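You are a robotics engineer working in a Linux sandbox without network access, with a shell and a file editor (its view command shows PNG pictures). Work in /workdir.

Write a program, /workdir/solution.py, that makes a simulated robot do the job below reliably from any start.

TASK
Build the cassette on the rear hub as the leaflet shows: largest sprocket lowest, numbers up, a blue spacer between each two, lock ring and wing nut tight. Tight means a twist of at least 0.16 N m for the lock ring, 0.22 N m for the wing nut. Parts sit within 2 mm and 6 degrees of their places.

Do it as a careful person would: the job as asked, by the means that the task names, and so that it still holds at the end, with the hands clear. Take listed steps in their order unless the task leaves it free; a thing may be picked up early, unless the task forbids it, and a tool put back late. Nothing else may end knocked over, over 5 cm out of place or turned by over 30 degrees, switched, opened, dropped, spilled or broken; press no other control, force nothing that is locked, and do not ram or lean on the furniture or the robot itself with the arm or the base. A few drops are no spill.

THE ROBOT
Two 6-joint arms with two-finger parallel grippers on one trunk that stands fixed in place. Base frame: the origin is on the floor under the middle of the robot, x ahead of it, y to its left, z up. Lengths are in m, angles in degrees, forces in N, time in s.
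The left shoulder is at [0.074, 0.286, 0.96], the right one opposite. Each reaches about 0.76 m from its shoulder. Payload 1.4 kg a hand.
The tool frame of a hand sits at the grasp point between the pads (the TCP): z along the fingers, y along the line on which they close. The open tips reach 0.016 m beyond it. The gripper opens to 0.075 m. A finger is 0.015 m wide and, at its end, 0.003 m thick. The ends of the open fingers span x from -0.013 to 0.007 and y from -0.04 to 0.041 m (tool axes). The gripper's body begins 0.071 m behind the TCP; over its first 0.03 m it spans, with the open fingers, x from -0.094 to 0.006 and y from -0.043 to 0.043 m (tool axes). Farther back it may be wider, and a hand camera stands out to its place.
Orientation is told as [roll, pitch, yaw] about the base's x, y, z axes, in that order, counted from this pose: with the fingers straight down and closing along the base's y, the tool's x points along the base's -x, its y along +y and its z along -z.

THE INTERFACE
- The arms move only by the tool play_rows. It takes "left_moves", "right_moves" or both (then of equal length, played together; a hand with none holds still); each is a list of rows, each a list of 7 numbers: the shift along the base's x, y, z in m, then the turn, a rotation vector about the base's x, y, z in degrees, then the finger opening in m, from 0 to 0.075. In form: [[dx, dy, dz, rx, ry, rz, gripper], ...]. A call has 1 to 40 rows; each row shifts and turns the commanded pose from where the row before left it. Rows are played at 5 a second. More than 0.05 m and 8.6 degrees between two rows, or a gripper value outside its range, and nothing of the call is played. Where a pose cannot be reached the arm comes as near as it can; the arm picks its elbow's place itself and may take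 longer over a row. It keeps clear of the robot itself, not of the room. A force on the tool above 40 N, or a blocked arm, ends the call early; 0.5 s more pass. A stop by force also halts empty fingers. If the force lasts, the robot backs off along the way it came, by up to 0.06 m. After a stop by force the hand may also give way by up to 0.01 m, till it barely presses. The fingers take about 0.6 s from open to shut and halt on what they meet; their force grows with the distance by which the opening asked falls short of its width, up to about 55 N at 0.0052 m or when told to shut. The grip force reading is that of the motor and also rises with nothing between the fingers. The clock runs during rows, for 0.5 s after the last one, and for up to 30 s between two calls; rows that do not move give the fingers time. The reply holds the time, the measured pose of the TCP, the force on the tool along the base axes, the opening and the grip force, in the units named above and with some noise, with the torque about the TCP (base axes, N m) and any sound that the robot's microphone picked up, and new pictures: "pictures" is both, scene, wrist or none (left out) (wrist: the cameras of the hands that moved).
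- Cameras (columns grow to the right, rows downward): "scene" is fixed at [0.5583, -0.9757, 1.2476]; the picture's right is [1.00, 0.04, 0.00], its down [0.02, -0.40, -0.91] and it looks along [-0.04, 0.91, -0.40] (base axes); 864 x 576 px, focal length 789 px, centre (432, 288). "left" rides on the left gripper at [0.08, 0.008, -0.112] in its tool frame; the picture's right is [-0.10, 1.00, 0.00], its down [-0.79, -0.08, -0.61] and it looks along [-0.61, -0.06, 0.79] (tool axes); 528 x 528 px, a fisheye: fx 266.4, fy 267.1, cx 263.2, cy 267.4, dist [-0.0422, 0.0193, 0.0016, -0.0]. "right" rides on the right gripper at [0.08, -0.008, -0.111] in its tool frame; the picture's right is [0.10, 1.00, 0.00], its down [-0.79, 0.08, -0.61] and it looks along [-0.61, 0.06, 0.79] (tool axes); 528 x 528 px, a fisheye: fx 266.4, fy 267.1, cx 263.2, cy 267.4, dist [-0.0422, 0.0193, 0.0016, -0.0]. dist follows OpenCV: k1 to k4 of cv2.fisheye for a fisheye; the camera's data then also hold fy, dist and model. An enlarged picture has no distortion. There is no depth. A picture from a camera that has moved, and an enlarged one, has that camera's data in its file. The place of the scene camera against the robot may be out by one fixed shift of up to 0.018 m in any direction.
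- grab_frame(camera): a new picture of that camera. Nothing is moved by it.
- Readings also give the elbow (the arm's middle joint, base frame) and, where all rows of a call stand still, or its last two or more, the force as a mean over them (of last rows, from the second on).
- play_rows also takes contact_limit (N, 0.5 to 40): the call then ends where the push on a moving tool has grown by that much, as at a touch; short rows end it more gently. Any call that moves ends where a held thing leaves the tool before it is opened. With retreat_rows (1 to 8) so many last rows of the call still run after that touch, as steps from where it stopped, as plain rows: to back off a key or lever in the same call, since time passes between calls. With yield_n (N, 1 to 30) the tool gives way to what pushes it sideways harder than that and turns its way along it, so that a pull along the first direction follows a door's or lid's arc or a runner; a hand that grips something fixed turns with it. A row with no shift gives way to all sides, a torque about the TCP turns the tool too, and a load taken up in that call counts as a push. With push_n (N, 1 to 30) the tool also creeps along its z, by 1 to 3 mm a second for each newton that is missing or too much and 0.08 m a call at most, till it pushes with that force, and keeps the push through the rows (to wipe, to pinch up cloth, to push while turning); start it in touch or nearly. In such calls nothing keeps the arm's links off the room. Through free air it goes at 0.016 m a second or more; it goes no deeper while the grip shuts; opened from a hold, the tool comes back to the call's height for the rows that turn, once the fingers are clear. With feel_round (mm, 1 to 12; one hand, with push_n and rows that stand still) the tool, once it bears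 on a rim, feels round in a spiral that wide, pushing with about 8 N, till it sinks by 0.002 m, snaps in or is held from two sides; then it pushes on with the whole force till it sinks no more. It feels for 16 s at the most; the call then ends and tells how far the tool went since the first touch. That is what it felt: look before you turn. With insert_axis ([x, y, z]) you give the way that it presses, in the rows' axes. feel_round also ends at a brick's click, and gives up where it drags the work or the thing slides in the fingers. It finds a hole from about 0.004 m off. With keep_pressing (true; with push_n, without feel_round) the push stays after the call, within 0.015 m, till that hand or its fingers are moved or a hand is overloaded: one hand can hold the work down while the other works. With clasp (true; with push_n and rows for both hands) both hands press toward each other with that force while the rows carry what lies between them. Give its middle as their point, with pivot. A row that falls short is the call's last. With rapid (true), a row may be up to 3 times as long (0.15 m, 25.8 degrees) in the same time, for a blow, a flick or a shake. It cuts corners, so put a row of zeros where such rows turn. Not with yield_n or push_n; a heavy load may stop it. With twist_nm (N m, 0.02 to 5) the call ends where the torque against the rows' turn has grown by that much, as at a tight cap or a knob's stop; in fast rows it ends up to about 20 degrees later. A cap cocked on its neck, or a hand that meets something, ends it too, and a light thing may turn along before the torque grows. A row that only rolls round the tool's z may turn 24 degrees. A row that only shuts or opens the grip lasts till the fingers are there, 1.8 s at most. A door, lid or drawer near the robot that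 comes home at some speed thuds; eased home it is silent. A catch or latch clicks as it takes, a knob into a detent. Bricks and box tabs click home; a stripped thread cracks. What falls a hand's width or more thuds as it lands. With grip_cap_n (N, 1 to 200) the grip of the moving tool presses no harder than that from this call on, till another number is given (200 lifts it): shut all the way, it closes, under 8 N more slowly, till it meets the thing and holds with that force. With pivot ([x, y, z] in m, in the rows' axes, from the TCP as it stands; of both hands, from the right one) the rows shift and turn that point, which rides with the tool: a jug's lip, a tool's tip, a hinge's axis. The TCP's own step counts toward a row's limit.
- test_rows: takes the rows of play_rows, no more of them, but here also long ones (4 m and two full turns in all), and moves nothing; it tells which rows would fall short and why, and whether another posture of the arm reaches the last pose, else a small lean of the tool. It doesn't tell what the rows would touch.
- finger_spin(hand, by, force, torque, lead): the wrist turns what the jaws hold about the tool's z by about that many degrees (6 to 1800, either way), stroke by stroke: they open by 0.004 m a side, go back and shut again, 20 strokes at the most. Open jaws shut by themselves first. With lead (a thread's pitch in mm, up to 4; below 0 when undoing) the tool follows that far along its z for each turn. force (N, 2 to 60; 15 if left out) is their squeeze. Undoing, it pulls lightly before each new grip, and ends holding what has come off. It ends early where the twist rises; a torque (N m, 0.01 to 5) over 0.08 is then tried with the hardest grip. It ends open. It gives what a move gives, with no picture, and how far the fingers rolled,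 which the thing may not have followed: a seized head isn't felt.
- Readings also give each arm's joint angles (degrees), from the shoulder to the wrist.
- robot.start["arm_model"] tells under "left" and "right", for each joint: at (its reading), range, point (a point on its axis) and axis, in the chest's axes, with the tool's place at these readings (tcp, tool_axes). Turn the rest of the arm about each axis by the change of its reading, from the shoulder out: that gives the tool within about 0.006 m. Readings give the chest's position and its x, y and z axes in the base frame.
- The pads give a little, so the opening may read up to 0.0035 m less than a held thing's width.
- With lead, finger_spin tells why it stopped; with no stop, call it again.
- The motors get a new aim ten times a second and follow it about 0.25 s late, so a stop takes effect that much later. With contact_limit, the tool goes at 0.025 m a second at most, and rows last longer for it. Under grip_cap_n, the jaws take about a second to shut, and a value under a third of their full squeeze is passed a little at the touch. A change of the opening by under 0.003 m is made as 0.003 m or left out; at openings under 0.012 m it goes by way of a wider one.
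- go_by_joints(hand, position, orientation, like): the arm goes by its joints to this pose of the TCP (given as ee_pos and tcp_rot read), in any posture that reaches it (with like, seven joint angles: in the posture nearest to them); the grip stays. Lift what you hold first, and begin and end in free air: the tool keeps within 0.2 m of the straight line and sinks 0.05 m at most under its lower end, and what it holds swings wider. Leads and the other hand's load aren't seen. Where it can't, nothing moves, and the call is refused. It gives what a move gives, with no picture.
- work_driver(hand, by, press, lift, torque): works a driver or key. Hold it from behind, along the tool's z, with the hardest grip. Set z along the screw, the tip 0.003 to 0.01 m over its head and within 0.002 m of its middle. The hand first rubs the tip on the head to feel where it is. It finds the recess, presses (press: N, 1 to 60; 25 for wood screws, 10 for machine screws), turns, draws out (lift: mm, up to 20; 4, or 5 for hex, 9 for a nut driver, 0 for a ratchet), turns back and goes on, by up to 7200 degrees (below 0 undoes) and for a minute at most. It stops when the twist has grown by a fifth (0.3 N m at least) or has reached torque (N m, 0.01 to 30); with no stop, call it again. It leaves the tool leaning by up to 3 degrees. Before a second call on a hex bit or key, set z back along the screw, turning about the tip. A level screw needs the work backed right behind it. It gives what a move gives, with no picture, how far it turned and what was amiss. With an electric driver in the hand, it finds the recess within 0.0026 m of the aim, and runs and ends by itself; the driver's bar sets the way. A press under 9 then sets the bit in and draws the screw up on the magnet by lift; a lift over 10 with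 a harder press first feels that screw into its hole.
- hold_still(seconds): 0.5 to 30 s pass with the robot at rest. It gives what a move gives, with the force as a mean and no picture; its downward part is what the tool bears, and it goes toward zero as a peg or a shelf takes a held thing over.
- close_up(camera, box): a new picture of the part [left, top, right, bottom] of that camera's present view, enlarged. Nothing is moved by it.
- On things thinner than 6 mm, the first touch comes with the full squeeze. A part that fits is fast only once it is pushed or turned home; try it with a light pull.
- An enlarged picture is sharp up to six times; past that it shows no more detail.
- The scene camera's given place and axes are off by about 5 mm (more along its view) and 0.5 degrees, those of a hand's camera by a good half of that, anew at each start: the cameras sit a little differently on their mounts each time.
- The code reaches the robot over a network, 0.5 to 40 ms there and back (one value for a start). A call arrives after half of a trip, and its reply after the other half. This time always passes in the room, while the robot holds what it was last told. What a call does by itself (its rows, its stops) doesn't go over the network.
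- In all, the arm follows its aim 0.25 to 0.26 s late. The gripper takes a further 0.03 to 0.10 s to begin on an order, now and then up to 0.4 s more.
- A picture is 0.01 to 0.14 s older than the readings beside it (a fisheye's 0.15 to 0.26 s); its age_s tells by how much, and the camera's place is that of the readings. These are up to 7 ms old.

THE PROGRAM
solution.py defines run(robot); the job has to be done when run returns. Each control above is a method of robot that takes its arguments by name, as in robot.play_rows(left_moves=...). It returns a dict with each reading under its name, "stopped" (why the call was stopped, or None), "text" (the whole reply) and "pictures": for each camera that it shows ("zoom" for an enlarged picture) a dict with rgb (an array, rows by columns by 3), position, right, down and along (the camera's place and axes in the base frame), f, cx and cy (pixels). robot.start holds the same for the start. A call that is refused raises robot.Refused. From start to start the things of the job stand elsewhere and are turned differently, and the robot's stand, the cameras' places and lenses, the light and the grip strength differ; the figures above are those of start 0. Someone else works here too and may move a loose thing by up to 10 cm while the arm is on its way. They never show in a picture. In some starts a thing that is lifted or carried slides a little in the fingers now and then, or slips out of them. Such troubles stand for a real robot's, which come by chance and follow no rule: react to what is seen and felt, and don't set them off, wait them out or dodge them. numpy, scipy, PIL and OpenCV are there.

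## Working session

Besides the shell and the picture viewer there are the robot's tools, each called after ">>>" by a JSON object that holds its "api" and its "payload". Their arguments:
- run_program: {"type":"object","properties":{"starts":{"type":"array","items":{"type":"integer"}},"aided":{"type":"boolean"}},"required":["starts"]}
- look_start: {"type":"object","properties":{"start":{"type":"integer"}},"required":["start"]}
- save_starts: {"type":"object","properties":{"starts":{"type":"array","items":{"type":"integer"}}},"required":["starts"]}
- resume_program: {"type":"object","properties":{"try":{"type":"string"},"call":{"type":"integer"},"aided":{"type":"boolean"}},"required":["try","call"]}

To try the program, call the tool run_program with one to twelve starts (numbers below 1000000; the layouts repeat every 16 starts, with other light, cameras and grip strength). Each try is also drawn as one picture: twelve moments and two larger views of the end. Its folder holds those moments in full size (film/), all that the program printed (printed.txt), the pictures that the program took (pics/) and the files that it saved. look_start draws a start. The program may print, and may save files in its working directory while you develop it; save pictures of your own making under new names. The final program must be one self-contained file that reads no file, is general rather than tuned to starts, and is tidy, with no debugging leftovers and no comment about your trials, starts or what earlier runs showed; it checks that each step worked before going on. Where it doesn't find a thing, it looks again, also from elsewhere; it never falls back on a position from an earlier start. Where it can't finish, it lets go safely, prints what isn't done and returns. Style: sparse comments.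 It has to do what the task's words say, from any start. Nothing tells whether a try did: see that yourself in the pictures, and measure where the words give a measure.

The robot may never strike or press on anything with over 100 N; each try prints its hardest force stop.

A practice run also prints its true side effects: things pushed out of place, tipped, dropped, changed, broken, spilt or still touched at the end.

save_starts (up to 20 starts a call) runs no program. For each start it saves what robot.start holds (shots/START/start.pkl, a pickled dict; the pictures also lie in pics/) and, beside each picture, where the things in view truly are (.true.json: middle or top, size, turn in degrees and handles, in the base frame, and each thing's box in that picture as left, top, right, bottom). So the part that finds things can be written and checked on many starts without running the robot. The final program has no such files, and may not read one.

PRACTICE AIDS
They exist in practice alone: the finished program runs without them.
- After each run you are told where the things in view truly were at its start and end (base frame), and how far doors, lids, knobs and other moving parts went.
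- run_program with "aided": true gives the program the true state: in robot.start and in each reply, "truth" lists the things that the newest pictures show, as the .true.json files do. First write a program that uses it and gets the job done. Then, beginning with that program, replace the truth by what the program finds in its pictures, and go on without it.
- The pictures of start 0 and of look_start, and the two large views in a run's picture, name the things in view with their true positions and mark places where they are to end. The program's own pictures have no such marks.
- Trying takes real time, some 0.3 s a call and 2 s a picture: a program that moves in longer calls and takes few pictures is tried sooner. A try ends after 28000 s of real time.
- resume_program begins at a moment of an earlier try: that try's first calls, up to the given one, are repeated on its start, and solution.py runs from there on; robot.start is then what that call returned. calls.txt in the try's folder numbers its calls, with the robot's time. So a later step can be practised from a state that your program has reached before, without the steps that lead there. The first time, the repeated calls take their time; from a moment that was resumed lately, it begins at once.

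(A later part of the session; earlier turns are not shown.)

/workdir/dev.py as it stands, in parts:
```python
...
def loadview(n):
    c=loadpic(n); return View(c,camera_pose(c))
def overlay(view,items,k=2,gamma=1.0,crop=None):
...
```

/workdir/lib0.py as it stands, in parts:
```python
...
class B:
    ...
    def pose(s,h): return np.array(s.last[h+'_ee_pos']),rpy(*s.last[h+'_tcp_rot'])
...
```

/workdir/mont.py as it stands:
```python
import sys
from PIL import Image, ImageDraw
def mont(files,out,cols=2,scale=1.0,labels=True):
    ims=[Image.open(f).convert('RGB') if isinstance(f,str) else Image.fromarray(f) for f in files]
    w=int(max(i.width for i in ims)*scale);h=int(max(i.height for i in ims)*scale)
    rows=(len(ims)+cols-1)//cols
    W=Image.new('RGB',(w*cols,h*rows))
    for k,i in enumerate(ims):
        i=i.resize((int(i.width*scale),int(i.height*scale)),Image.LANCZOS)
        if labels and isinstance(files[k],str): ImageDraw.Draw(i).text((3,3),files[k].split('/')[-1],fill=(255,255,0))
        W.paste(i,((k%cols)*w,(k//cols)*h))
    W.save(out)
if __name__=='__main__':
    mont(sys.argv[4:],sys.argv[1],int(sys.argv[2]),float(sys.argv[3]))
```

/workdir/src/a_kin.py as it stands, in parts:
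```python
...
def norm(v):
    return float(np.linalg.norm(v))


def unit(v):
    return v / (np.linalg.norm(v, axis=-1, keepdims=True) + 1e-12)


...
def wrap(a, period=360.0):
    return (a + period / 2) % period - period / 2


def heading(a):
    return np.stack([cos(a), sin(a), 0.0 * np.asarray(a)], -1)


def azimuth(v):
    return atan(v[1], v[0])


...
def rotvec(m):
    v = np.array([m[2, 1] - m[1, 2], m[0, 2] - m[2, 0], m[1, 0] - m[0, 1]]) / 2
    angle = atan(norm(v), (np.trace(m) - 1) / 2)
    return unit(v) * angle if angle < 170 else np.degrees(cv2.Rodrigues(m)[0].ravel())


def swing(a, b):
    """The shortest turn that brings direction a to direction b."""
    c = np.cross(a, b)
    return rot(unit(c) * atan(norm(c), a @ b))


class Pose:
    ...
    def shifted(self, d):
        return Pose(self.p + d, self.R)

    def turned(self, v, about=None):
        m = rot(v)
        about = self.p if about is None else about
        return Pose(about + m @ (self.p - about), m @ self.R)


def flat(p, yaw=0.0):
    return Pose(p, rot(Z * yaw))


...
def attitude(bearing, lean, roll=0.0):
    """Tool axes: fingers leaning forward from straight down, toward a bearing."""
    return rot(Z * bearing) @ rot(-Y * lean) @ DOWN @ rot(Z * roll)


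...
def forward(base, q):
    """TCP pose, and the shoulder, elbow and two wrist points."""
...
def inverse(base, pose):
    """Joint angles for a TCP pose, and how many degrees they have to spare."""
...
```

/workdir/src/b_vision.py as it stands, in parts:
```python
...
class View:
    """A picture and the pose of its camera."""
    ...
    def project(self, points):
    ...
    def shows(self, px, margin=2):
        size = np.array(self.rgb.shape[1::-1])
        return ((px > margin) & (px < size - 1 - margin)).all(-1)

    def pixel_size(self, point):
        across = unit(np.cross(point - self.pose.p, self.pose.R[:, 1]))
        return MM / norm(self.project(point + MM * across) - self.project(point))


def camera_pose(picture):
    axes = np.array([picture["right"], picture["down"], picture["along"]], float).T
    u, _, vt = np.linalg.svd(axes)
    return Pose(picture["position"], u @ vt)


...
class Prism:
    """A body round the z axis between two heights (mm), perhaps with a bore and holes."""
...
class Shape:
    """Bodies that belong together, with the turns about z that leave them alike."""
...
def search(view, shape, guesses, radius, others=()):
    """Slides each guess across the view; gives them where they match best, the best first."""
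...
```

```bash
cd /workdir && cat > src/c_parts.py <<'EOF'


# ---------------------------------------------------------------- the parts

TOOTH = (0, 0.08, 0.16, 0.24, 0.32, 0.425, 0.5), (-4.0, -3.87, -3.45, -2.62, -1.05, 1.9, 2.05)


def notched(count, width, radius, notch):
    """Radii of a circle with evenly spread notches, the first on the x axis."""
    return np.where(abs(radius * sin(wrap(ANGLES, 360 / count))) < width / 2, notch, radius)


def oblong(length, width):
    return 0.5 / np.maximum(abs(cos(ANGLES)) / length, abs(sin(ANGLES)) / width)


def sprocket(teeth):
    pitch = 360 / teeth
    circle = 6.35 / sin(pitch / 2)
    rim = circle + np.interp(abs(wrap(ANGLES, pitch)) / pitch, *TOOTH)
    holes = [((circle - 13.25) * heading(a), 4.2) for a in range(10, 360, 40) if teeth > 20]
    return Shape([Prism(0, 2, rim, notched(9, 4.4, 17.6, 16.3), holes)], 40)


GUARD = Shape([Prism(0, 2, 68.5, 17.6)])
SPACER = Shape([Prism(0, 3, 20.5, 17.65, step=0.7)])
AXLE = Prism(-2, 28, 4.8, step=0.7, levels=(1,))
FREEHUB = [Prism(-38, -1.2, notched(9, 5.7, 17.4, 16.1), step=0.7), Prism(-1.2, 0, 16.1, 14, levels=(1,))]
FLANGE = [Prism(-44, -38, 21), Prism(-48, -44, 29, holes=[(25 * heading(a), 1.2) for a in np.arange(16) * 22.5])]
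FOOT = Prism(-150, -135, oblong(130, 100), step=3)
HUB = Shape([AXLE, *FREEHUB, *FLANGE], 40)
EOF
ls runs/005_start7 runs/004_start2 | tr '\n' ' '; cat > t5.py <<'EOF'
from dev import *
ims=[]
for f,xy in [('007_start4/hub_side',(.44,.15)),('007_start4/s32',(.44,.15))]+[(f[5:-4],(.39,.15)) for f in sorted(glob.glob('runs/005_start7/*.pkl'))]:
    v=loadview('runs/'+f)
    if v.dist is not None: continue
    g=flat([*xy,.89],-90)
    if not v.shows(v.project(g.p)): continue
    g=search(v,HUB,[g],0.015)[0]
    F=Fit([v],HUB,g,[.01]*3+[3,3,3])
    print(f,F.pose.p*1000,'yaw %.2f tilt %.2f score %.2f swell %.2f'%(F.pose.yaw,F.pose.tilt,F.score,F.swell),np.sqrt(np.diag(F.doubt))*1000,'px %.2f'%(v.pixel_size(g.p)*1000))
    ims.append(overlay(v,[(HUB,F.pose)],3,0.55,crop=780))
mont(ims[:8],'pics/m1.png',3,0.68)
EOF
python3 t5.py
```

```text
runs/004_start2: calls.txt film film.png fing.pkl fing.png guard.pkl guard.png guardz.pkl guardz.png hubside.pkl hubside.png hubtop.pkl hubtop.png hubtopz.pkl hubtopz.png pics printed.txt s24.pkl s24.png s24z.pkl s24z.png s32.pkl s32.png s32z.pkl s32z.png solution.py  runs/005_start7: calls.txt film film.png g0.pkl g0.png hubtop.pkl hubtop.png hubtopz.pkl hubtopz.png pics printed.txt s0.pkl s0.png s1.pkl s1.png s2.pkl s2.png s3.pkl s3.png s4.pkl s4.png solution.py 007_start4/hub_side [437.44 154.74 895.35] yaw -93.66 tilt 2.15 score 0.43 swell -0.29 [0.14 0.2  0.05] px 0.22
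007_start4/s32 [441.57 150.4  890.83] yaw -90.48 tilt 0.81 score 0.30 swell -0.25 [0.19 0.66 0.39] px 0.20
005_start7/hubtopz [388.74 154.05 889.66] yaw -91.24 tilt 1.45 score 0.60 swell -0.13 [0.02 0.02 0.16] px 0.14
005_start7/s0 [376.07 141.87 903.96] yaw -90.06 tilt 0.89 score 0.27 swell 0.12 [0.36 2.13 0.82] px 0.34
005_start7/s1 [375.02 146.51 905.31] yaw -88.66 tilt 2.49 score 0.24 swell 0.18 [0.45 2.66 1.03] px 0.34
005_start7/s2 [376.63 147.39 906.85] yaw -88.52 tilt 1.17 score 0.27 swell 0.25 [0.45 2.6  1.  ] px 0.34
005_start7/s3 [379.28 146.8  907.1 ] yaw -88.20 tilt 1.95 score 0.24 swell -0.14 [0.46 2.71 1.03] px 0.34
005_start7/s4 [374.11 150.06 908.62] yaw -91.23 tilt 1.90 score 0.31 swell 0.14 [0.35 2.13 0.83] px 0.34
```

View /workdir/pics/m1.png

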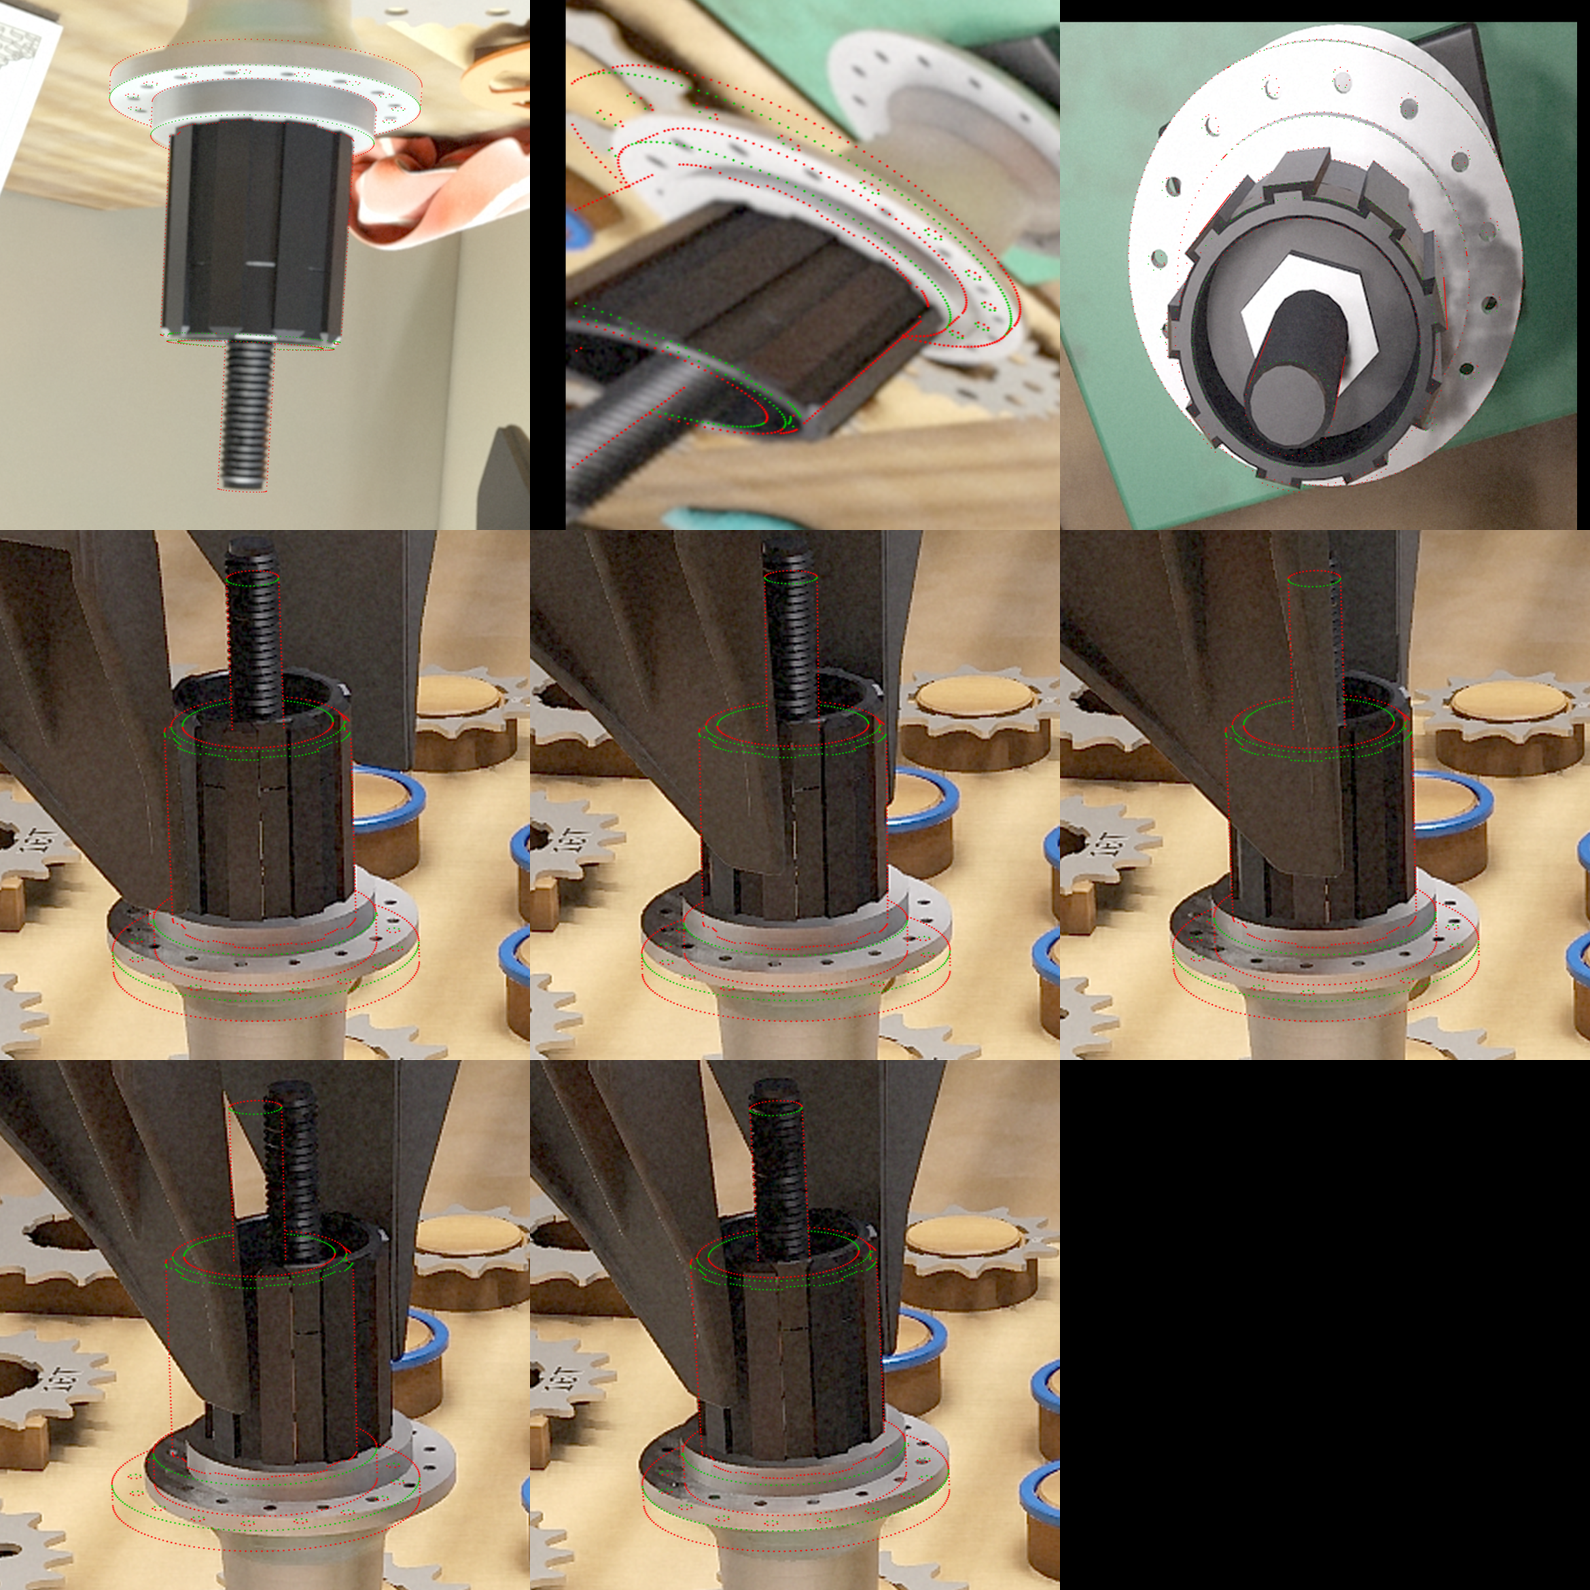

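```bash
cd /workdir && cat > src/d_arm.py <<'EOF'


# ---------------------------------------------------------------- an arm and its camera

OPEN = 0.075


def between(a, b, t):
    return Pose(a.p + t * (b.p - a.p), rot(t * rotvec(b.R @ a.R.T)) @ a.R)


def step(a, b):
    return np.r_[b.p - a.p, rotvec(b.R @ a.R.T)]


class Arm:
    """Poses are those of the TCP, corrected by how far the joints stand from their readings."""

    def __init__(self, robot, name):
        start = robot.start
        self.robot, self.name, self.lens = robot, name, start["pictures"][name]
        self.base = start["chest position"] + np.array([0.06, 0.3 * SIDE[name], 0]) @ start["chest axes"]
        self.offset, self.tilt_info, self.tilt_sum = np.zeros(6), np.eye(3) / 2.0 ** 2, np.zeros(3)
        self.note(start)
        self.opening = min(self.width, OPEN)
        self.mount = self.given_mount = self.read.inv @ camera_pose(self.lens)

    def note(self, reply):
        roll, pitch, yaw = reply[self.name + "_tcp_rot"]
        self.read = Pose(reply[self.name + "_ee_pos"], rot(Z * yaw) @ rot(Y * pitch) @ rot(X * roll) @ DOWN)
        self.width, self.stopped, self.text = reply[self.name + "_width"], reply["stopped"], reply["text"]
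        self.force, self.torque = (np.array(reply[f"{self.name}_wrist_{k}"]) for k in ("force", "torque"))

    def joints(self, pose):
        return inverse(self.base, pose)[0]

    def corrected(self, pose, sign=1):
        q = self.joints(pose)
        return forward(self.base, q + sign * self.offset)[0] @ forward(self.base, q)[0].inv @ pose

    @property
    def pose(self):
        return self.corrected(self.read)

    def play(self, rows, **options):
        rows = [[*map(float, row), float(self.opening)] for row in rows]
        for k in range(0, len(rows), 40):
            self.note(self.robot.play_rows(**{self.name + "_moves": rows[k:k + 40]}, **options))
            if self.stopped:
                return False
        return True

    def follow(self, path, pace=1.0, **options):
        """Goes along close-lying poses, gently at both ends."""
        path = [self.read] + [self.corrected(pose, -1) for pose in path]
        steps = np.array([step(a, b) for a, b in zip(path, path[1:])])
        cost = np.maximum(np.linalg.norm(steps[:, :3], axis=1) / 0.032, np.linalg.norm(steps[:, 3:], axis=1) / 5.5)
        run = np.r_[0, np.cumsum(cost / pace + 1e-9)]
        t = np.linspace(0, 1, int(np.ceil(run[-1])) + 1)
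        at = np.interp(run[-1] * (t - 0.4 * sin(360 * t) / (2 * np.pi)), run, np.arange(len(path)))
        poses = [between(path[int(k)], path[min(int(k) + 1, len(path) - 1)], k % 1) for k in at]
        return self.play([step(a, b) for a, b in zip(poses, poses[1:])], **options)

    def glide(self, goal, pace=0.5, **options):
        return self.follow([goal], pace, **options)

    def joint_path(self, start, goal):
        a, b = self.joints(start), self.joints(goal)
        return [forward(self.base, a + t * (b - a))[0] for t in np.linspace(0, 1, 2 + int(abs(b - a).max() / 4))[1:]]

    def settle(self, goal, within=0.3 * MM, tries=5):
        """Makes up for the joints' sag and friction."""
        for _ in range(tries):
            miss = step(self.pose, goal)
            if norm(miss[:3]) < within and norm(miss[3:]) < 1500 * within:
                return True
            self.glide(goal)
        return norm(goal.p - self.pose.p) < 2 * within

    def grip(self, opening, force=200):
        self.opening = float(np.clip(opening, 0, OPEN))
        self.play(np.zeros((2, 6)), grip_cap_n=force)

    def view(self, picture):
        self.read = camera_pose(picture) @ self.given_mount.inv
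        return View(picture, self.pose @ self.mount)

    def photo(self):
        return self.view(self.robot.grab_frame(camera=self.name)["pictures"][self.name])

    def close_up(self, points, margin):
        """An enlarged picture of these points with a margin round them."""
        wide = View(self.lens, self.pose @ self.mount)
        px = wide.project(np.atleast_2d(points))
        half = np.ptp(px, axis=0).max() / 2 + margin / wide.pixel_size(np.atleast_2d(points).mean(0))
        half = int(np.clip(half, 44, 150))
        middle = np.clip(np.rint((px.min(0) + px.max(0)) / 2), half, np.array(wide.rgb.shape[1::-1]) - half)
        box = [int(v) for v in (*(middle - half), *(middle + half))]
        return self.view(self.robot.close_up(camera=self.name, box=box)["pictures"]["zoom"])

    def learn_tilt(self, thing, doubt):
        """Takes a thing seen from the present pose as level, to within so many degrees."""
        q, pose = self.joints(self.pose), self.pose
        axes = np.array([rotvec(forward(self.base, q + d)[0].R @ pose.R.T) for d in np.eye(6)[3:]]).T[:2]
        turn = rotvec(swing(thing.R[:, 2], Z))[:2] + axes @ self.offset[3:]
        self.tilt_info = self.tilt_info + axes.T @ axes / doubt ** 2
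        self.tilt_sum = self.tilt_sum + axes.T @ turn / doubt ** 2
        self.offset[3:] = np.linalg.solve(self.tilt_info, self.tilt_sum)
        return self.pose @ pose.inv @ thing
EOF
cat > devhead.py <<'EOF'


# ---- dev helpers
import pickle
np.set_printoptions(precision=2, suppress=True, linewidth=200)
def keep(name, view, **k):
    cv2.imwrite(name + '.png', view.rgb[..., ::-1])
    d = dict(position=view.pose.p, right=view.pose.R[:, 0], down=view.pose.R[:, 1], along=view.pose.R[:, 2], f=view.focal[0], fy=view.focal[1], cx=view.centre[0], cy=view.centre[1], **k)
    if view.dist is not None: d.update(model='fisheye', dist=view.dist)
    pickle.dump(d, open(name + '.pkl', 'wb'))
def pp(p): return (p.p, p.R)
def true_pose(robot, name):
    t = [t for t in robot.start['truth'] if name in t['name']][0]
    return flat([*t['centre'][:2], t['foot_top_z'][0]], t['yaw'])
def travel(arm, goal, pace=1.0):
    return arm.follow(arm.joint_path(arm.pose, goal), pace)
def aim(arm, point, bearing, lean, dist, roll=0):
    """tool pose from which the camera looks along the TCP ray at the point"""
    R = attitude(bearing, lean, roll); cam = arm.mount.p
    return Pose(point - R @ (cam + dist * unit(np.array([0.025, 0, 0.016]) - cam)), R)
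EOF
cat > mk.sh <<'EOF'
#!/bin/sh
# mk.sh exp.py : build an experiment solution
cd /workdir; cat src/[a-x]_*.py devhead.py "$1" > solution.py; python3 -c "import ast;ast.parse(open('solution.py').read())"
EOF
chmod +x mk.sh; mkdir -p exp; cat > exp/e1.py <<'EOF'
def run(robot):
    arms={h:Arm(robot,h) for h in HANDS}
    for h,a in arms.items():
        g=Pose([0.36,SIDE[h]*0.33,0.95],attitude(0,0)); travel(a,g); a.settle(g,1*MM)
        for w in (0.075,0.04,0.012):
            a.grip(w)
            tips=a.pose@np.array([[.007,s*(w/2+.004),.008] for s in (1,-1)])
            keep(f'fing_{h}_{int(w*1000)}',a.close_up(tips,.008),tool=pp(a.pose),w=a.width)
        a.grip(OPEN)
    a=arms['left']; hub=true_pose(robot,'hub').shifted([0,0,.15]); b0=azimuth(hub.p-a.base); k=0
    for db,lean,d in [(0,10,.2),(0,25,.19),(0,40,.18),(0,52,.17),(30,40,.19),(-30,40,.19),(-30,20,.2)]:
        g=aim(a,hub.p-[0,0,.01],b0+db,lean,d)
        sp=inverse(a.base,g)[1]
        if sp<3: print('skip',db,lean,sp); continue
        travel(a,g.shifted([0,0,.0])); a.settle(g,1*MM)
        keep(f'hub{k}',a.close_up(hub@np.array([[0,0,.028],[0,0,-.045]]),.02),tool=pp(a.pose)); k+=1
    s=true_pose(robot,'twenty-four'); sh=sprocket(24); b0=azimuth(s.p-a.base)
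    g0=aim(a,s.p,b0,20,.17); travel(a,g0.shifted([0,0,.12])); a.glide(g0)
    rng=np.random.default_rng(0)
    for k in range(12):
        g=g0.shifted(rng.uniform(-1,1,3)*[.03,.03,.008]*(k>0)*(1 if k<6 else .1)); a.glide(g)
        L=[]
        for i in range(6):
            m=step(a.pose,g); L.append('%.1f/%.1f'%(norm(m[:3])*1000,norm(m[3:])))
            if norm(m[:3])<.25*MM: break
            a.glide(g)
        v=a.close_up(s@(heading(np.arange(0,360,45))*.05),.012 if k==0 else .004)
        if k==0: s=search(v,sh,[s.turned(Z*d) for d in np.arange(-6,6.1,1.5)],.02)[0]
        f=Fit([v],sh,s,[.01]*3+[3]*3); s=f.pose
        if k==0: s=a.learn_tilt(s,.3); print('offset',a.offset)
        print(k,(g.p-g0.p)*1000,s.p*1000,rotvec(swing(Z,s.R[:,2]))[:2],'%.2f sc %.2f'%(s.yaw,f.score),' '.join(L))
EOF
./mk.sh exp/e1.py
```

```text
(no output)
```

>>> {"api": "run_program", "payload": {"starts": [0,4,9,2], "aided": true}}

```text
start 0: the program ran to its end; ended at 104 s after 138 calls; force stops 0; side effects: none; picture: runs/008_start0/film.png
truly, at the start (base frame, m): rear hub middle [0.544, 0.0, 0.829], turned -90.0 degrees; spoke guard middle [0.65, 0.346, 0.762], turned -88.0 degrees; thirty-two tooth sprocket middle [0.655, 0.186, 0.762], turned -88.0 degrees; spacer middle [0.535, -0.211, 0.764], turned -90.0 degrees; twenty-eight tooth sprocket middle [0.49, 0.346, 0.762], turned -88.0 degrees; spacer middle [0.535, -0.291, 0.764], turned -90.0 degrees; twenty-four tooth sprocket middle [0.489, 0.181, 0.762], turned -88.0 degrees; spacer middle [0.435, -0.126, 0.764], turned -90.0 degrees; twenty-one tooth sprocket middle [0.618, -0.137, 0.762], turned -90.0 degrees; spacer middle [0.46, -0.196, 0.764], turned -90.0 degrees; eighteen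 tooth sprocket middle [0.622, -0.367, 0.762], turned -90.0 degrees; spacer middle [0.468, -0.266, 0.764], turned -90.0 degrees; sixteen tooth sprocket middle [0.625, -0.255, 0.762], turned -90.0 degrees; spacer middle [0.455, -0.336, 0.764], turned -90.0 degrees; fourteen tooth sprocket middle [0.512, -0.127, 0.762], turned -90.0 degrees; spacer middle [0.388, -0.181, 0.764], turned -90.0 degrees
truly, at the end (base frame, m): rear hub middle [0.544, 0.0, 0.829], turned -90.0 degrees; spoke guard middle [0.65, 0.346, 0.762], turned -88.0 degrees; thirty-two tooth sprocket middle [0.655, 0.186, 0.762], turned -88.0 degrees; spacer middle [0.535, -0.211, 0.764], turned -90.0 degrees; twenty-eight tooth sprocket middle [0.49, 0.346, 0.762], turned -88.0 degrees; spacer middle [0.535, -0.291, 0.764], turned -90.0 degrees; twenty-four tooth sprocket middle [0.489, 0.181, 0.762], turned -88.0 degrees; spacer middle [0.435, -0.126, 0.764], turned -90.0 degrees; twenty-one tooth sprocket middle [0.618, -0.137, 0.762], turned -90.0 degrees; spacer middle [0.46, -0.196, 0.764], turned -90.0 degrees; eighteen tooth sprocket middle [0.622, -0.367, 0.762], turned -90.0 degrees; spacer middle [0.468, -0.266, 0.764], turned -90.0 degrees; sixteen tooth sprocket middle [0.625, -0.255, 0.762], turned -90.0 degrees; spacer middle [0.455, -0.336, 0.764], turned -90.0 degrees; fourteen tooth sprocket middle [0.512, -0.127, 0.762], turned -90.0 degrees; spacer middle [0.388, -0.181, 0.764], turned -90.0 degrees
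skip 0 10 -128.41929867823967
skip 0 25 -2.986557641479158
skip -30 20 -57.21480117133452
offset [0.   0.   0.   2.38 0.72 0.25]
0 [0. 0. 0.] [479.79 180.54 758.67] [-0.03 -0.05] -88.49 sc 0.86 0.9/0.4 1.9/0.1 1.5/0.2 1.0/0.1 1.6/0.2 1.8/0.3
1 [-29.01  18.8    6.6 ] [479.25 179.58 758.13] [ 0.03 -0.05] -88.66 sc 0.84 3.8/0.3 1.5/0.4 1.1/0.1 1.0/0.1 1.3/0.2 1.3/0.2
2 [ 6.4  13.77  0.7 ] [480.58 181.25 759.44] [-0.02 -0.08] -88.48 sc 0.85 1.7/0.3 1.5/0.2 1.0/0.2 0.8/0.1 1.9/0.7 4.6/0.3
3 [26.1  18.95 -7.96] [480.07 181.43 759.45] [ 0.24 -0.11] -88.48 sc 0.62 6.4/0.9 1.5/0.3 1.4/0.3 0.9/0.3 1.9/0.3 1.7/0.2
4 [ 21.44 -27.98   3.67] [480.65 179.17 758.39] [-0.23 -0.2 ] -88.60 sc 0.82 3.1/0.5 4.6/0.5 2.1/0.3 1.6/0.4 1.0/0.1 1.2/0.2
5 [-19.46  21.79   0.66] [480.2  180.85 758.56] [0.26 0.2 ] -88.40 sc 0.41 6.2/1.1 1.0/0.3 1.1/0.2 0.8/0.2 0.6/0.1 0.5/0.1
6 [-1.2  -0.46 -0.75] [480.62 178.45 758.17] [-0.05 -0.37] -88.69 sc 0.87 5.6/0.8 0.8/0.3 0.8/0.1 0.3/0.2 0.8/0.2 1.4/0.4
7 [-2.25  1.02  0.24] [479.73 180.1  758.67] [ 0.15 -0.01] -88.49 sc 0.54 2.8/0.4 2.5/0.5 1.8/0.5 1.2/0.1 1.7/0.2 2.1/0.3
8 [ 0.69 -0.7   0.8 ] [479.22 179.15 758.6 ] [-0.02 -0.03] -88.67 sc 0.86 2.7/0.4 1.2/0.2 1.1/0.2 1.2/0.2 1.0/0.2 1.6/0.2
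9 [2.89 1.11 0.24] [480.37 181.23 758.39] [ 0.04 -0.13] -88.36 sc 0.87 1.6/0.2 1.3/0.2 5.4/0.4 2.2/0.4 3.1/0.3 2.2/0.3
10 [ 1.13 -0.67 -0.58] [479.78 180.56 758.53] [-0.08 -0.02] -88.62 sc 0.87 1.2/0.2 0.9/0.1 0.8/0.2 1.1/0.2 1.8/0.3 1.1/0.3
11 [ 1.33  0.15 -0.3 ] [480.21 180.46 758.57] [-0.01 -0.16] -88.78 sc 0.87 1.0/0.1 1.0/0.1 1.1/0.3 0.4/0.2 1.4/0.3 0.7/0.3

start 4: the program ran to its end; ended at 104 s after 137 calls; force stops 0; side effects: none; picture: runs/008_start4/film.png
truly, at the start (base frame, m): rear hub middle [0.44, 0.15, 0.829], turned -90.0 degrees; spoke guard middle [0.491, 0.475, 0.762], turned -92.0 degrees; thirty-two tooth sprocket middle [0.487, 0.315, 0.762], turned -92.0 degrees; spacer middle [0.435, -0.061, 0.764], turned -90.0 degrees; twenty-eight tooth sprocket middle [0.332, 0.484, 0.762], turned -92.0 degrees; spacer middle [0.435, -0.141, 0.764], turned -90.0 degrees; twenty-four tooth sprocket middle [0.321, 0.319, 0.762], turned -92.0 degrees; spacer middle [0.335, 0.024, 0.764], turned -90.0 degrees; twenty-one tooth sprocket middle [0.518, 0.013, 0.762], turned -90.0 degrees; spacer middle [0.36, -0.046, 0.764], turned -90.0 degrees; eighteen tooth sprocket middle [0.522, -0.217, 0.762], turned -90.0 degrees; spacer middle [0.368, -0.116, 0.764], turned -90.0 degrees; sixteen tooth sprocket middle [0.525, -0.105, 0.762], turned -90.0 degrees; spacer middle [0.355, -0.186, 0.764], turned -90.0 degrees; fourteen tooth sprocket middle [0.412, 0.023, 0.762], turned -90.0 degrees; spacer middle [0.288, -0.031, 0.764], turned -90.0 degrees
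truly, at the end (base frame, m): rear hub middle [0.44, 0.15, 0.829], turned -90.0 degrees; spoke guard middle [0.491, 0.475, 0.762], turned -92.0 degrees; thirty-two tooth sprocket middle [0.487, 0.315, 0.762], turned -92.0 degrees; spacer middle [0.435, -0.061, 0.764], turned -90.0 degrees; twenty-eight tooth sprocket middle [0.332, 0.484, 0.762], turned -92.0 degrees; spacer middle [0.435, -0.141, 0.764], turned -90.0 degrees; twenty-four tooth sprocket middle [0.321, 0.319, 0.762], turned -92.0 degrees; spacer middle [0.335, 0.024, 0.764], turned -90.0 degrees; twenty-one tooth sprocket middle [0.518, 0.013, 0.762], turned -90.0 degrees; spacer middle [0.36, -0.046, 0.764], turned -90.0 degrees; eighteen tooth sprocket middle [0.522, -0.217, 0.762], turned -90.0 degrees; spacer middle [0.368, -0.116, 0.764], turned -90.0 degrees; sixteen tooth sprocket middle [0.525, -0.105, 0.762], turned -90.0 degrees; spacer middle [0.355, -0.186, 0.764], turned -90.0 degrees; fourteen tooth sprocket middle [0.412, 0.023, 0.762], turned -90.0 degrees; spacer middle [0.288, -0.031, 0.764], turned -90.0 degrees
offset [ 0.    0.    0.   -0.64  0.64  0.24]
0 [0. 0. 0.] [325.05 319.22 757.21] [-0.02  0.01] -89.63 sc 0.81 1.0/0.2 2.6/0.3 1.4/0.3 0.5/0.2 0.2/0.2
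1 [-29.01  18.8    6.6 ] [324.63 321.48 757.3 ] [0.12 0.07] -89.72 sc 0.77 4.9/0.4 0.9/0.3 1.1/0.3 1.7/0.4 0.6/0.3 0.3/0.2
2 [ 6.4  13.77  0.7 ] [325.08 319.23 757.19] [0.03 0.13] -89.67 sc 0.79 2.3/0.3 0.3/0.3 1.2/0.1 1.5/0.1 0.3/0.1 0.7/0.1
3 [26.1  18.95 -7.96] [325.09 318.94 756.85] [0.05 0.13] -89.51 sc 0.80 2.3/0.7 1.5/0.2 2.2/0.3 1.4/0.3 1.2/0.4 1.4/0.3
4 [ 21.44 -27.98   3.67] [324.29 318.38 756.91] [-0.31  0.07] -89.55 sc 0.83 1.1/0.2 1.0/0.4 0.8/0.2 0.5/0.4 0.5/0.3 0.5/0.1
5 [-19.46  21.79   0.66] [324.28 319.88 757.04] [1.2 0.1] -88.43 sc 0.20 2.9/0.3 1.6/0.2 1.0/0.4 1.1/0.2 0.7/0.2 0.8/0.2
6 [-1.2  -0.46 -0.75] [324.37 320.44 756.92] [-0.09  0.15] -89.43 sc 0.81 2.5/0.3 1.2/0.4 1.1/0.4 0.9/0.2 0.9/0.1 1.0/0.2
7 [-2.25  1.02  0.24] [324.62 320.18 757.19] [-0.06  0.09] -89.52 sc 0.81 1.4/0.2 1.1/0.2 0.3/0.2 0.8/0.5 0.3/0.2 0.6/0.3
8 [ 0.69 -0.7   0.8 ] [324.29 320.13 757.14] [-0.15  0.1 ] -89.54 sc 0.80 2.8/0.3 0.9/0.3 0.8/0.2 1.8/0.3 1.4/0.2 0.2/0.2
9 [2.89 1.11 0.24] [323.84 320.49 757.22] [-0.15  0.24] -89.49 sc 0.50 2.1/0.1 0.8/0.3 0.8/0.1 1.0/0.2 1.2/0.5 1.4/0.5
10 [ 1.13 -0.67 -0.58] [324.69 319.35 757.01] [-0.03  0.11] -89.65 sc 0.80 1.1/0.1 0.5/0.1 0.2/0.1
11 [ 1.33  0.15 -0.3 ] [324.83 319.82 757.05] [-0.08  0.1 ] -89.52 sc 0.81 0.9/0.2 0.8/0.4 1.4/0.5 0.8/0.3 0.9/0.5 0.8/0.3

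start 9: the program ran to its end; ended at 111 s after 147 calls; force stops 0; side effects: none; picture: runs/008_start9/film.png
truly, at the start (base frame, m): rear hub middle [0.49, 0.1, 0.829], turned -90.0 degrees; spoke guard middle [0.562, 0.437, 0.762], turned -96.0 degrees; thirty-two tooth sprocket middle [0.547, 0.278, 0.762], turned -96.0 degrees; spacer middle [0.499, -0.112, 0.764], turned -87.0 degrees; twenty-eight tooth sprocket middle [0.405, 0.458, 0.762], turned -96.0 degrees; spacer middle [0.503, -0.192, 0.764], turned -87.0 degrees; twenty-four tooth sprocket middle [0.381, 0.294, 0.762], turned -96.0 degrees; spacer middle [0.395, -0.032, 0.764], turned -87.0 degrees; twenty-one tooth sprocket middle [0.579, -0.034, 0.762], turned -87.0 degrees; spacer middle [0.423, -0.101, 0.764], turned -87.0 degrees; eighteen tooth sprocket middle [0.593, -0.264, 0.762], turned -87.0 degrees; spacer middle [0.435, -0.17, 0.764], turned -87.0 degrees; sixteen tooth sprocket middle [0.591, -0.152, 0.762], turned -87.0 degrees; spacer middle [0.425, -0.241, 0.764], turned -87.0 degrees; fourteen tooth sprocket middle [0.472, -0.03, 0.762], turned -87.0 degrees; spacer middle [0.351, -0.089, 0.764], turned -87.0 degrees
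truly, at the end (base frame, m): rear hub middle [0.49, 0.1, 0.829], turned -90.0 degrees; spoke guard middle [0.562, 0.437, 0.762], turned -96.0 degrees; thirty-two tooth sprocket middle [0.547, 0.278, 0.762], turned -96.0 degrees; spacer middle [0.499, -0.112, 0.764], turned -87.0 degrees; twenty-eight tooth sprocket middle [0.405, 0.458, 0.762], turned -96.0 degrees; spacer middle [0.503, -0.192, 0.764], turned -87.0 degrees; twenty-four tooth sprocket middle [0.381, 0.294, 0.762], turned -96.0 degrees; spacer middle [0.395, -0.032, 0.764], turned -87.0 degrees; twenty-one tooth sprocket middle [0.579, -0.034, 0.762], turned -87.0 degrees; spacer middle [0.423, -0.101, 0.764], turned -87.0 degrees; eighteen tooth sprocket middle [0.593, -0.264, 0.762], turned -87.0 degrees; spacer middle [0.435, -0.17, 0.764], turned -87.0 degrees; sixteen tooth sprocket middle [0.591, -0.152, 0.762], turned -87.0 degrees; spacer middle [0.425, -0.241, 0.764], turned -87.0 degrees; fourteen tooth sprocket middle [0.472, -0.03, 0.762], turned -87.0 degrees; spacer middle [0.351, -0.089, 0.764], turned -87.0 degrees
offset [0.   0.   0.   2.37 0.87 0.31]
0 [0. 0. 0.] [370.54 293.72 761.83] [-0.02 -0.05] -94.77 sc 0.88 2.7/0.6 1.1/0.2 1.2/0.1 1.4/0.3 1.9/0.3 1.7/0.3
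1 [-29.01  18.8    6.6 ] [370.26 294.3  761.35] [-0.08  0.01] -94.73 sc 0.87 1.2/0.2 0.9/0.1 0.8/0.2 1.2/0.2 1.0/0.3 0.9/0.2
2 [ 6.4  13.77  0.7 ] [370.39 294.26 761.33] [-0.05 -0.  ] -94.67 sc 0.88 0.9/0.2 1.1/0.0 0.8/0.0 1.3/0.1 1.3/0.3 1.5/0.1
3 [26.1  18.95 -7.96] [370.55 293.49 761.48] [-0.07 -0.02] -94.71 sc 0.86 3.7/0.4 2.2/0.5 1.4/0.3 1.2/0.4 1.4/0.4 1.4/0.2
4 [ 21.44 -27.98   3.67] [369.77 292.86 761.71] [-0.18 -0.03] -94.80 sc 0.68 1.8/0.2 1.1/0.3 1.6/0.4 0.4/0.2 1.7/0.4 1.3/0.3
5 [-19.46  21.79   0.66] [370.14 294.15 761.22] [-0.01 -0.05] -94.78 sc 0.86 1.5/0.4 0.6/0.4 0.8/0.5 0.7/0.3 0.7/0.3 1.5/0.1
6 [-1.2  -0.46 -0.75] [369.87 293.87 761.48] [-0.1   0.02] -94.72 sc 0.88 1.2/0.3 0.6/0.2 1.1/0.3 0.9/0.2 2.1/0.4 0.8/0.0
7 [-2.25  1.02  0.24] [369.49 294.51 761.65] [0.11 0.16] -94.66 sc 0.89 1.0/0.1 0.8/0.1 0.7/0.1 0.4/0.1 0.4/0.1 0.9/0.1
8 [ 0.69 -0.7   0.8 ] [370.21 294.04 761.56] [-0.11 -0.02] -94.68 sc 0.87 3.9/0.3 1.7/0.3 0.8/0.3 3.2/0.6 2.1/0.5 0.9/0.1
9 [2.89 1.11 0.24] [370.21 293.79 761.51] [-0.08  0.02] -94.76 sc 0.88 1.5/0.1 2.1/0.3 2.9/0.8 1.3/0.1 2.0/0.4 0.9/0.1
10 [ 1.13 -0.67 -0.58] [369.93 293.81 761.12] [-0.05  0.01] -94.74 sc 0.88 1.1/0.2 0.4/0.3 1.2/0.4 0.3/0.3 0.9/0.3 0.7/0.3
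11 [ 1.33  0.15 -0.3 ] [369.97 295.3  761.46] [-0.11  0.  ] -94.52 sc 0.88 1.5/0.4 1.0/0.3 1.8/0.5 1.2/0.2 0.6/0.1 0.8/0.2

start 2: the program ran to its end; ended at 108 s after 149 calls; force stops 0; side effects: none; picture: runs/008_start2/film.png
truly, at the start (base frame, m): rear hub middle [0.49, 0.2, 0.829], turned -90.0 degrees; spoke guard middle [0.584, 0.533, 0.762], turned -89.0 degrees; thirty-two tooth sprocket middle [0.587, 0.373, 0.762], turned -89.0 degrees; spacer middle [0.485, -0.011, 0.764], turned -90.0 degrees; twenty-eight tooth sprocket middle [0.425, 0.536, 0.762], turned -89.0 degrees; spacer middle [0.485, -0.091, 0.764], turned -90.0 degrees; twenty-four tooth sprocket middle [0.421, 0.37, 0.762], turned -89.0 degrees; spacer middle [0.385, 0.074, 0.764], turned -90.0 degrees; twenty-one tooth sprocket middle [0.568, 0.063, 0.762], turned -90.0 degrees; spacer middle [0.41, 0.004, 0.764], turned -90.0 degrees; eighteen tooth sprocket middle [0.572, -0.167, 0.762], turned -90.0 degrees; spacer middle [0.418, -0.066, 0.764], turned -90.0 degrees; sixteen tooth sprocket middle [0.575, -0.055, 0.762], turned -90.0 degrees; spacer middle [0.405, -0.136, 0.764], turned -90.0 degrees; fourteen tooth sprocket middle [0.462, 0.073, 0.762], turned -90.0 degrees; spacer middle [0.338, 0.019, 0.764], turned -90.0 degrees
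truly, at the end (base frame, m): rear hub middle [0.49, 0.2, 0.829], turned -90.0 degrees; spoke guard middle [0.584, 0.533, 0.762], turned -89.0 degrees; thirty-two tooth sprocket middle [0.587, 0.373, 0.762], turned -89.0 degrees; spacer middle [0.485, -0.011, 0.764], turned -90.0 degrees; twenty-eight tooth sprocket middle [0.425, 0.536, 0.762], turned -89.0 degrees; spacer middle [0.485, -0.091, 0.764], turned -90.0 degrees; twenty-four tooth sprocket middle [0.421, 0.37, 0.762], turned -89.0 degrees; spacer middle [0.385, 0.074, 0.764], turned -90.0 degrees; twenty-one tooth sprocket middle [0.568, 0.063, 0.762], turned -90.0 degrees; spacer middle [0.41, 0.004, 0.764], turned -90.0 degrees; eighteen tooth sprocket middle [0.572, -0.167, 0.762], turned -90.0 degrees; spacer middle [0.418, -0.066, 0.764], turned -90.0 degrees; sixteen tooth sprocket middle [0.575, -0.055, 0.762], turned -90.0 degrees; spacer middle [0.405, -0.136, 0.764], turned -90.0 degrees; fourteen tooth sprocket middle [0.462, 0.073, 0.762], turned -90.0 degrees; spacer middle [0.338, 0.019, 0.764], turned -90.0 degrees
offset [ 0.    0.    0.   -2.69 -2.01 -0.74]
0 [0. 0. 0.] [433.83 365.1  758.15] [0.03 0.08] -90.57 sc 0.90 0.9/0.2 1.0/0.0 1.4/0.1 1.3/0.2 0.8/0.3 0.5/0.3
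1 [-29.01  18.8    6.6 ] [433.31 365.21 758.18] [0.04 0.07] -90.47 sc 0.85 1.6/0.3 0.9/0.2 1.6/0.3 1.0/0.1 0.5/0.1 0.5/0.1
2 [ 6.4  13.77  0.7 ] [432.21 366.34 758.32] [-0.09  0.49] -90.26 sc 0.46 1.5/0.5 1.1/0.2 1.3/0.3 1.1/0.1 0.5/0.2 0.7/0.3
3 [26.1  18.95 -7.96] [433.6  366.99 758.05] [-0.02  0.05] -90.29 sc 0.89 2.8/0.5 1.1/0.3 0.2/0.1
4 [ 21.44 -27.98   3.67] [434.05 365.45 757.82] [-0.09  0.08] -90.42 sc 0.88 3.7/0.4 1.3/0.5 1.3/0.2 1.3/0.3 0.6/0.3 1.5/0.2
5 [-19.46  21.79   0.66] [433.17 365.71 757.93] [0.07 0.04] -90.47 sc 0.86 1.6/0.5 1.5/0.2 1.1/0.3 0.9/0.3 1.8/0.4 1.9/0.3
6 [-1.2  -0.46 -0.75] [433.51 365.97 758.05] [-0.08  0.06] -90.31 sc 0.89 2.2/0.3 0.6/0.4 1.2/0.6 0.9/0.3 0.6/0.3 0.9/0.2
7 [-2.25  1.02  0.24] [433.55 366.1  758.18] [0.02 0.01] -90.34 sc 0.88 1.1/0.2 2.0/0.3 0.9/0.4 1.1/0.2 0.2/0.1
8 [ 0.69 -0.7   0.8 ] [433.44 365.34 758.13] [-0.09  0.02] -90.43 sc 0.89 3.0/0.2 3.4/0.6 2.6/0.4 0.5/0.2 1.0/0.2 1.1/0.3
9 [2.89 1.11 0.24] [433.46 364.99 758.25] [-0.03  0.06] -90.49 sc 0.89 1.7/0.1 1.2/0.2 0.9/0.2 0.8/0.2 0.5/0.2 1.0/0.3
10 [ 1.13 -0.67 -0.58] [433.29 366.53 758.03] [-0.05  0.02] -90.30 sc 0.89 1.0/0.3 1.3/0.3 0.9/0.2 0.5/0.1 0.5/0.2 0.6/0.4
11 [ 1.33  0.15 -0.3 ] [433.72 365.5  758.01] [-0.02  0.07] -90.45 sc 0.90 0.6/0.1 0.7/0.1 1.6/0.1 1.7/0.4 0.8/0.3 0.5/0.2
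```

```bash
cd /workdir && cat >> devhead.py <<'EOF'
_log = open('log.txt', 'w')
def log(*a): print(*a, file=_log, flush=True)
EOF
cat > exp/e2.py <<'EOF'
def run(robot):
    a=Arm(robot,'left')
    g=Pose([0.46,0.2,0.96],attitude(-14,20)); travel(a,g)
    def rec(tag,rows,**k):
        a.play(rows,**k); d=step(p0,a.read); log(tag,d[:3]*1000,d[3:],a.force)
    p0=a.read
    for i in range(4): rec('still',[[0]*6])
    for ax in range(3):
        for s,n in ((1,10),(-1,14),(1,8)):
            for i in range(n): rec(f'ax{ax} {s*.4}',[np.eye(6)[ax]*s*.4*MM])
            rec('still',[[0]*6]*3)
    for i in range(6): rec('dither',[np.eye(6)[0]*MM*3,-np.eye(6)[0]*MM*3])
EOF
./mk.sh exp/e2.py
```

```text
(no output)
```

>>> {"api": "run_program", "payload": {"starts": [9], "aided": true}}

```text
start 9: the program ran to its end; ended at 92 s after 116 calls; force stops 0; side effects: none; picture: runs/009_start9/film.png
truly, at the start (base frame, m): rear hub middle [0.49, 0.1, 0.829], turned -90.0 degrees; spoke guard middle [0.562, 0.437, 0.762], turned -96.0 degrees; thirty-two tooth sprocket middle [0.547, 0.278, 0.762], turned -96.0 degrees; spacer middle [0.499, -0.112, 0.764], turned -87.0 degrees; twenty-eight tooth sprocket middle [0.405, 0.458, 0.762], turned -96.0 degrees; spacer middle [0.503, -0.192, 0.764], turned -87.0 degrees; twenty-four tooth sprocket middle [0.381, 0.294, 0.762], turned -96.0 degrees; spacer middle [0.395, -0.032, 0.764], turned -87.0 degrees; twenty-one tooth sprocket middle [0.579, -0.034, 0.762], turned -87.0 degrees; spacer middle [0.423, -0.101, 0.764], turned -87.0 degrees; eighteen tooth sprocket middle [0.593, -0.264, 0.762], turned -87.0 degrees; spacer middle [0.435, -0.17, 0.764], turned -87.0 degrees; sixteen tooth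 sprocket middle [0.591, -0.152, 0.762], turned -87.0 degrees; spacer middle [0.425, -0.241, 0.764], turned -87.0 degrees; fourteen tooth sprocket middle [0.472, -0.03, 0.762], turned -87.0 degrees; spacer middle [0.351, -0.089, 0.764], turned -87.0 degrees
truly, at the end (base frame, m): rear hub middle [0.49, 0.1, 0.829], turned -90.0 degrees; spoke guard middle [0.562, 0.437, 0.762], turned -96.0 degrees; thirty-two tooth sprocket middle [0.547, 0.278, 0.762], turned -96.0 degrees; spacer middle [0.499, -0.112, 0.764], turned -87.0 degrees; twenty-eight tooth sprocket middle [0.405, 0.458, 0.762], turned -96.0 degrees; spacer middle [0.503, -0.192, 0.764], turned -87.0 degrees; twenty-four tooth sprocket middle [0.381, 0.294, 0.762], turned -96.0 degrees; spacer middle [0.395, -0.032, 0.764], turned -87.0 degrees; twenty-one tooth sprocket middle [0.579, -0.034, 0.762], turned -87.0 degrees; spacer middle [0.423, -0.101, 0.764], turned -87.0 degrees; eighteen tooth sprocket middle [0.593, -0.264, 0.762], turned -87.0 degrees; spacer middle [0.435, -0.17, 0.764], turned -87.0 degrees; sixteen tooth sprocket middle [0.591, -0.152, 0.762], turned -87.0 degrees; spacer middle [0.425, -0.241, 0.764], turned -87.0 degrees; fourteen tooth sprocket middle [0.472, -0.03, 0.762], turned -87.0 degrees; spacer middle [0.351, -0.089, 0.764], turned -87.0 degrees
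```

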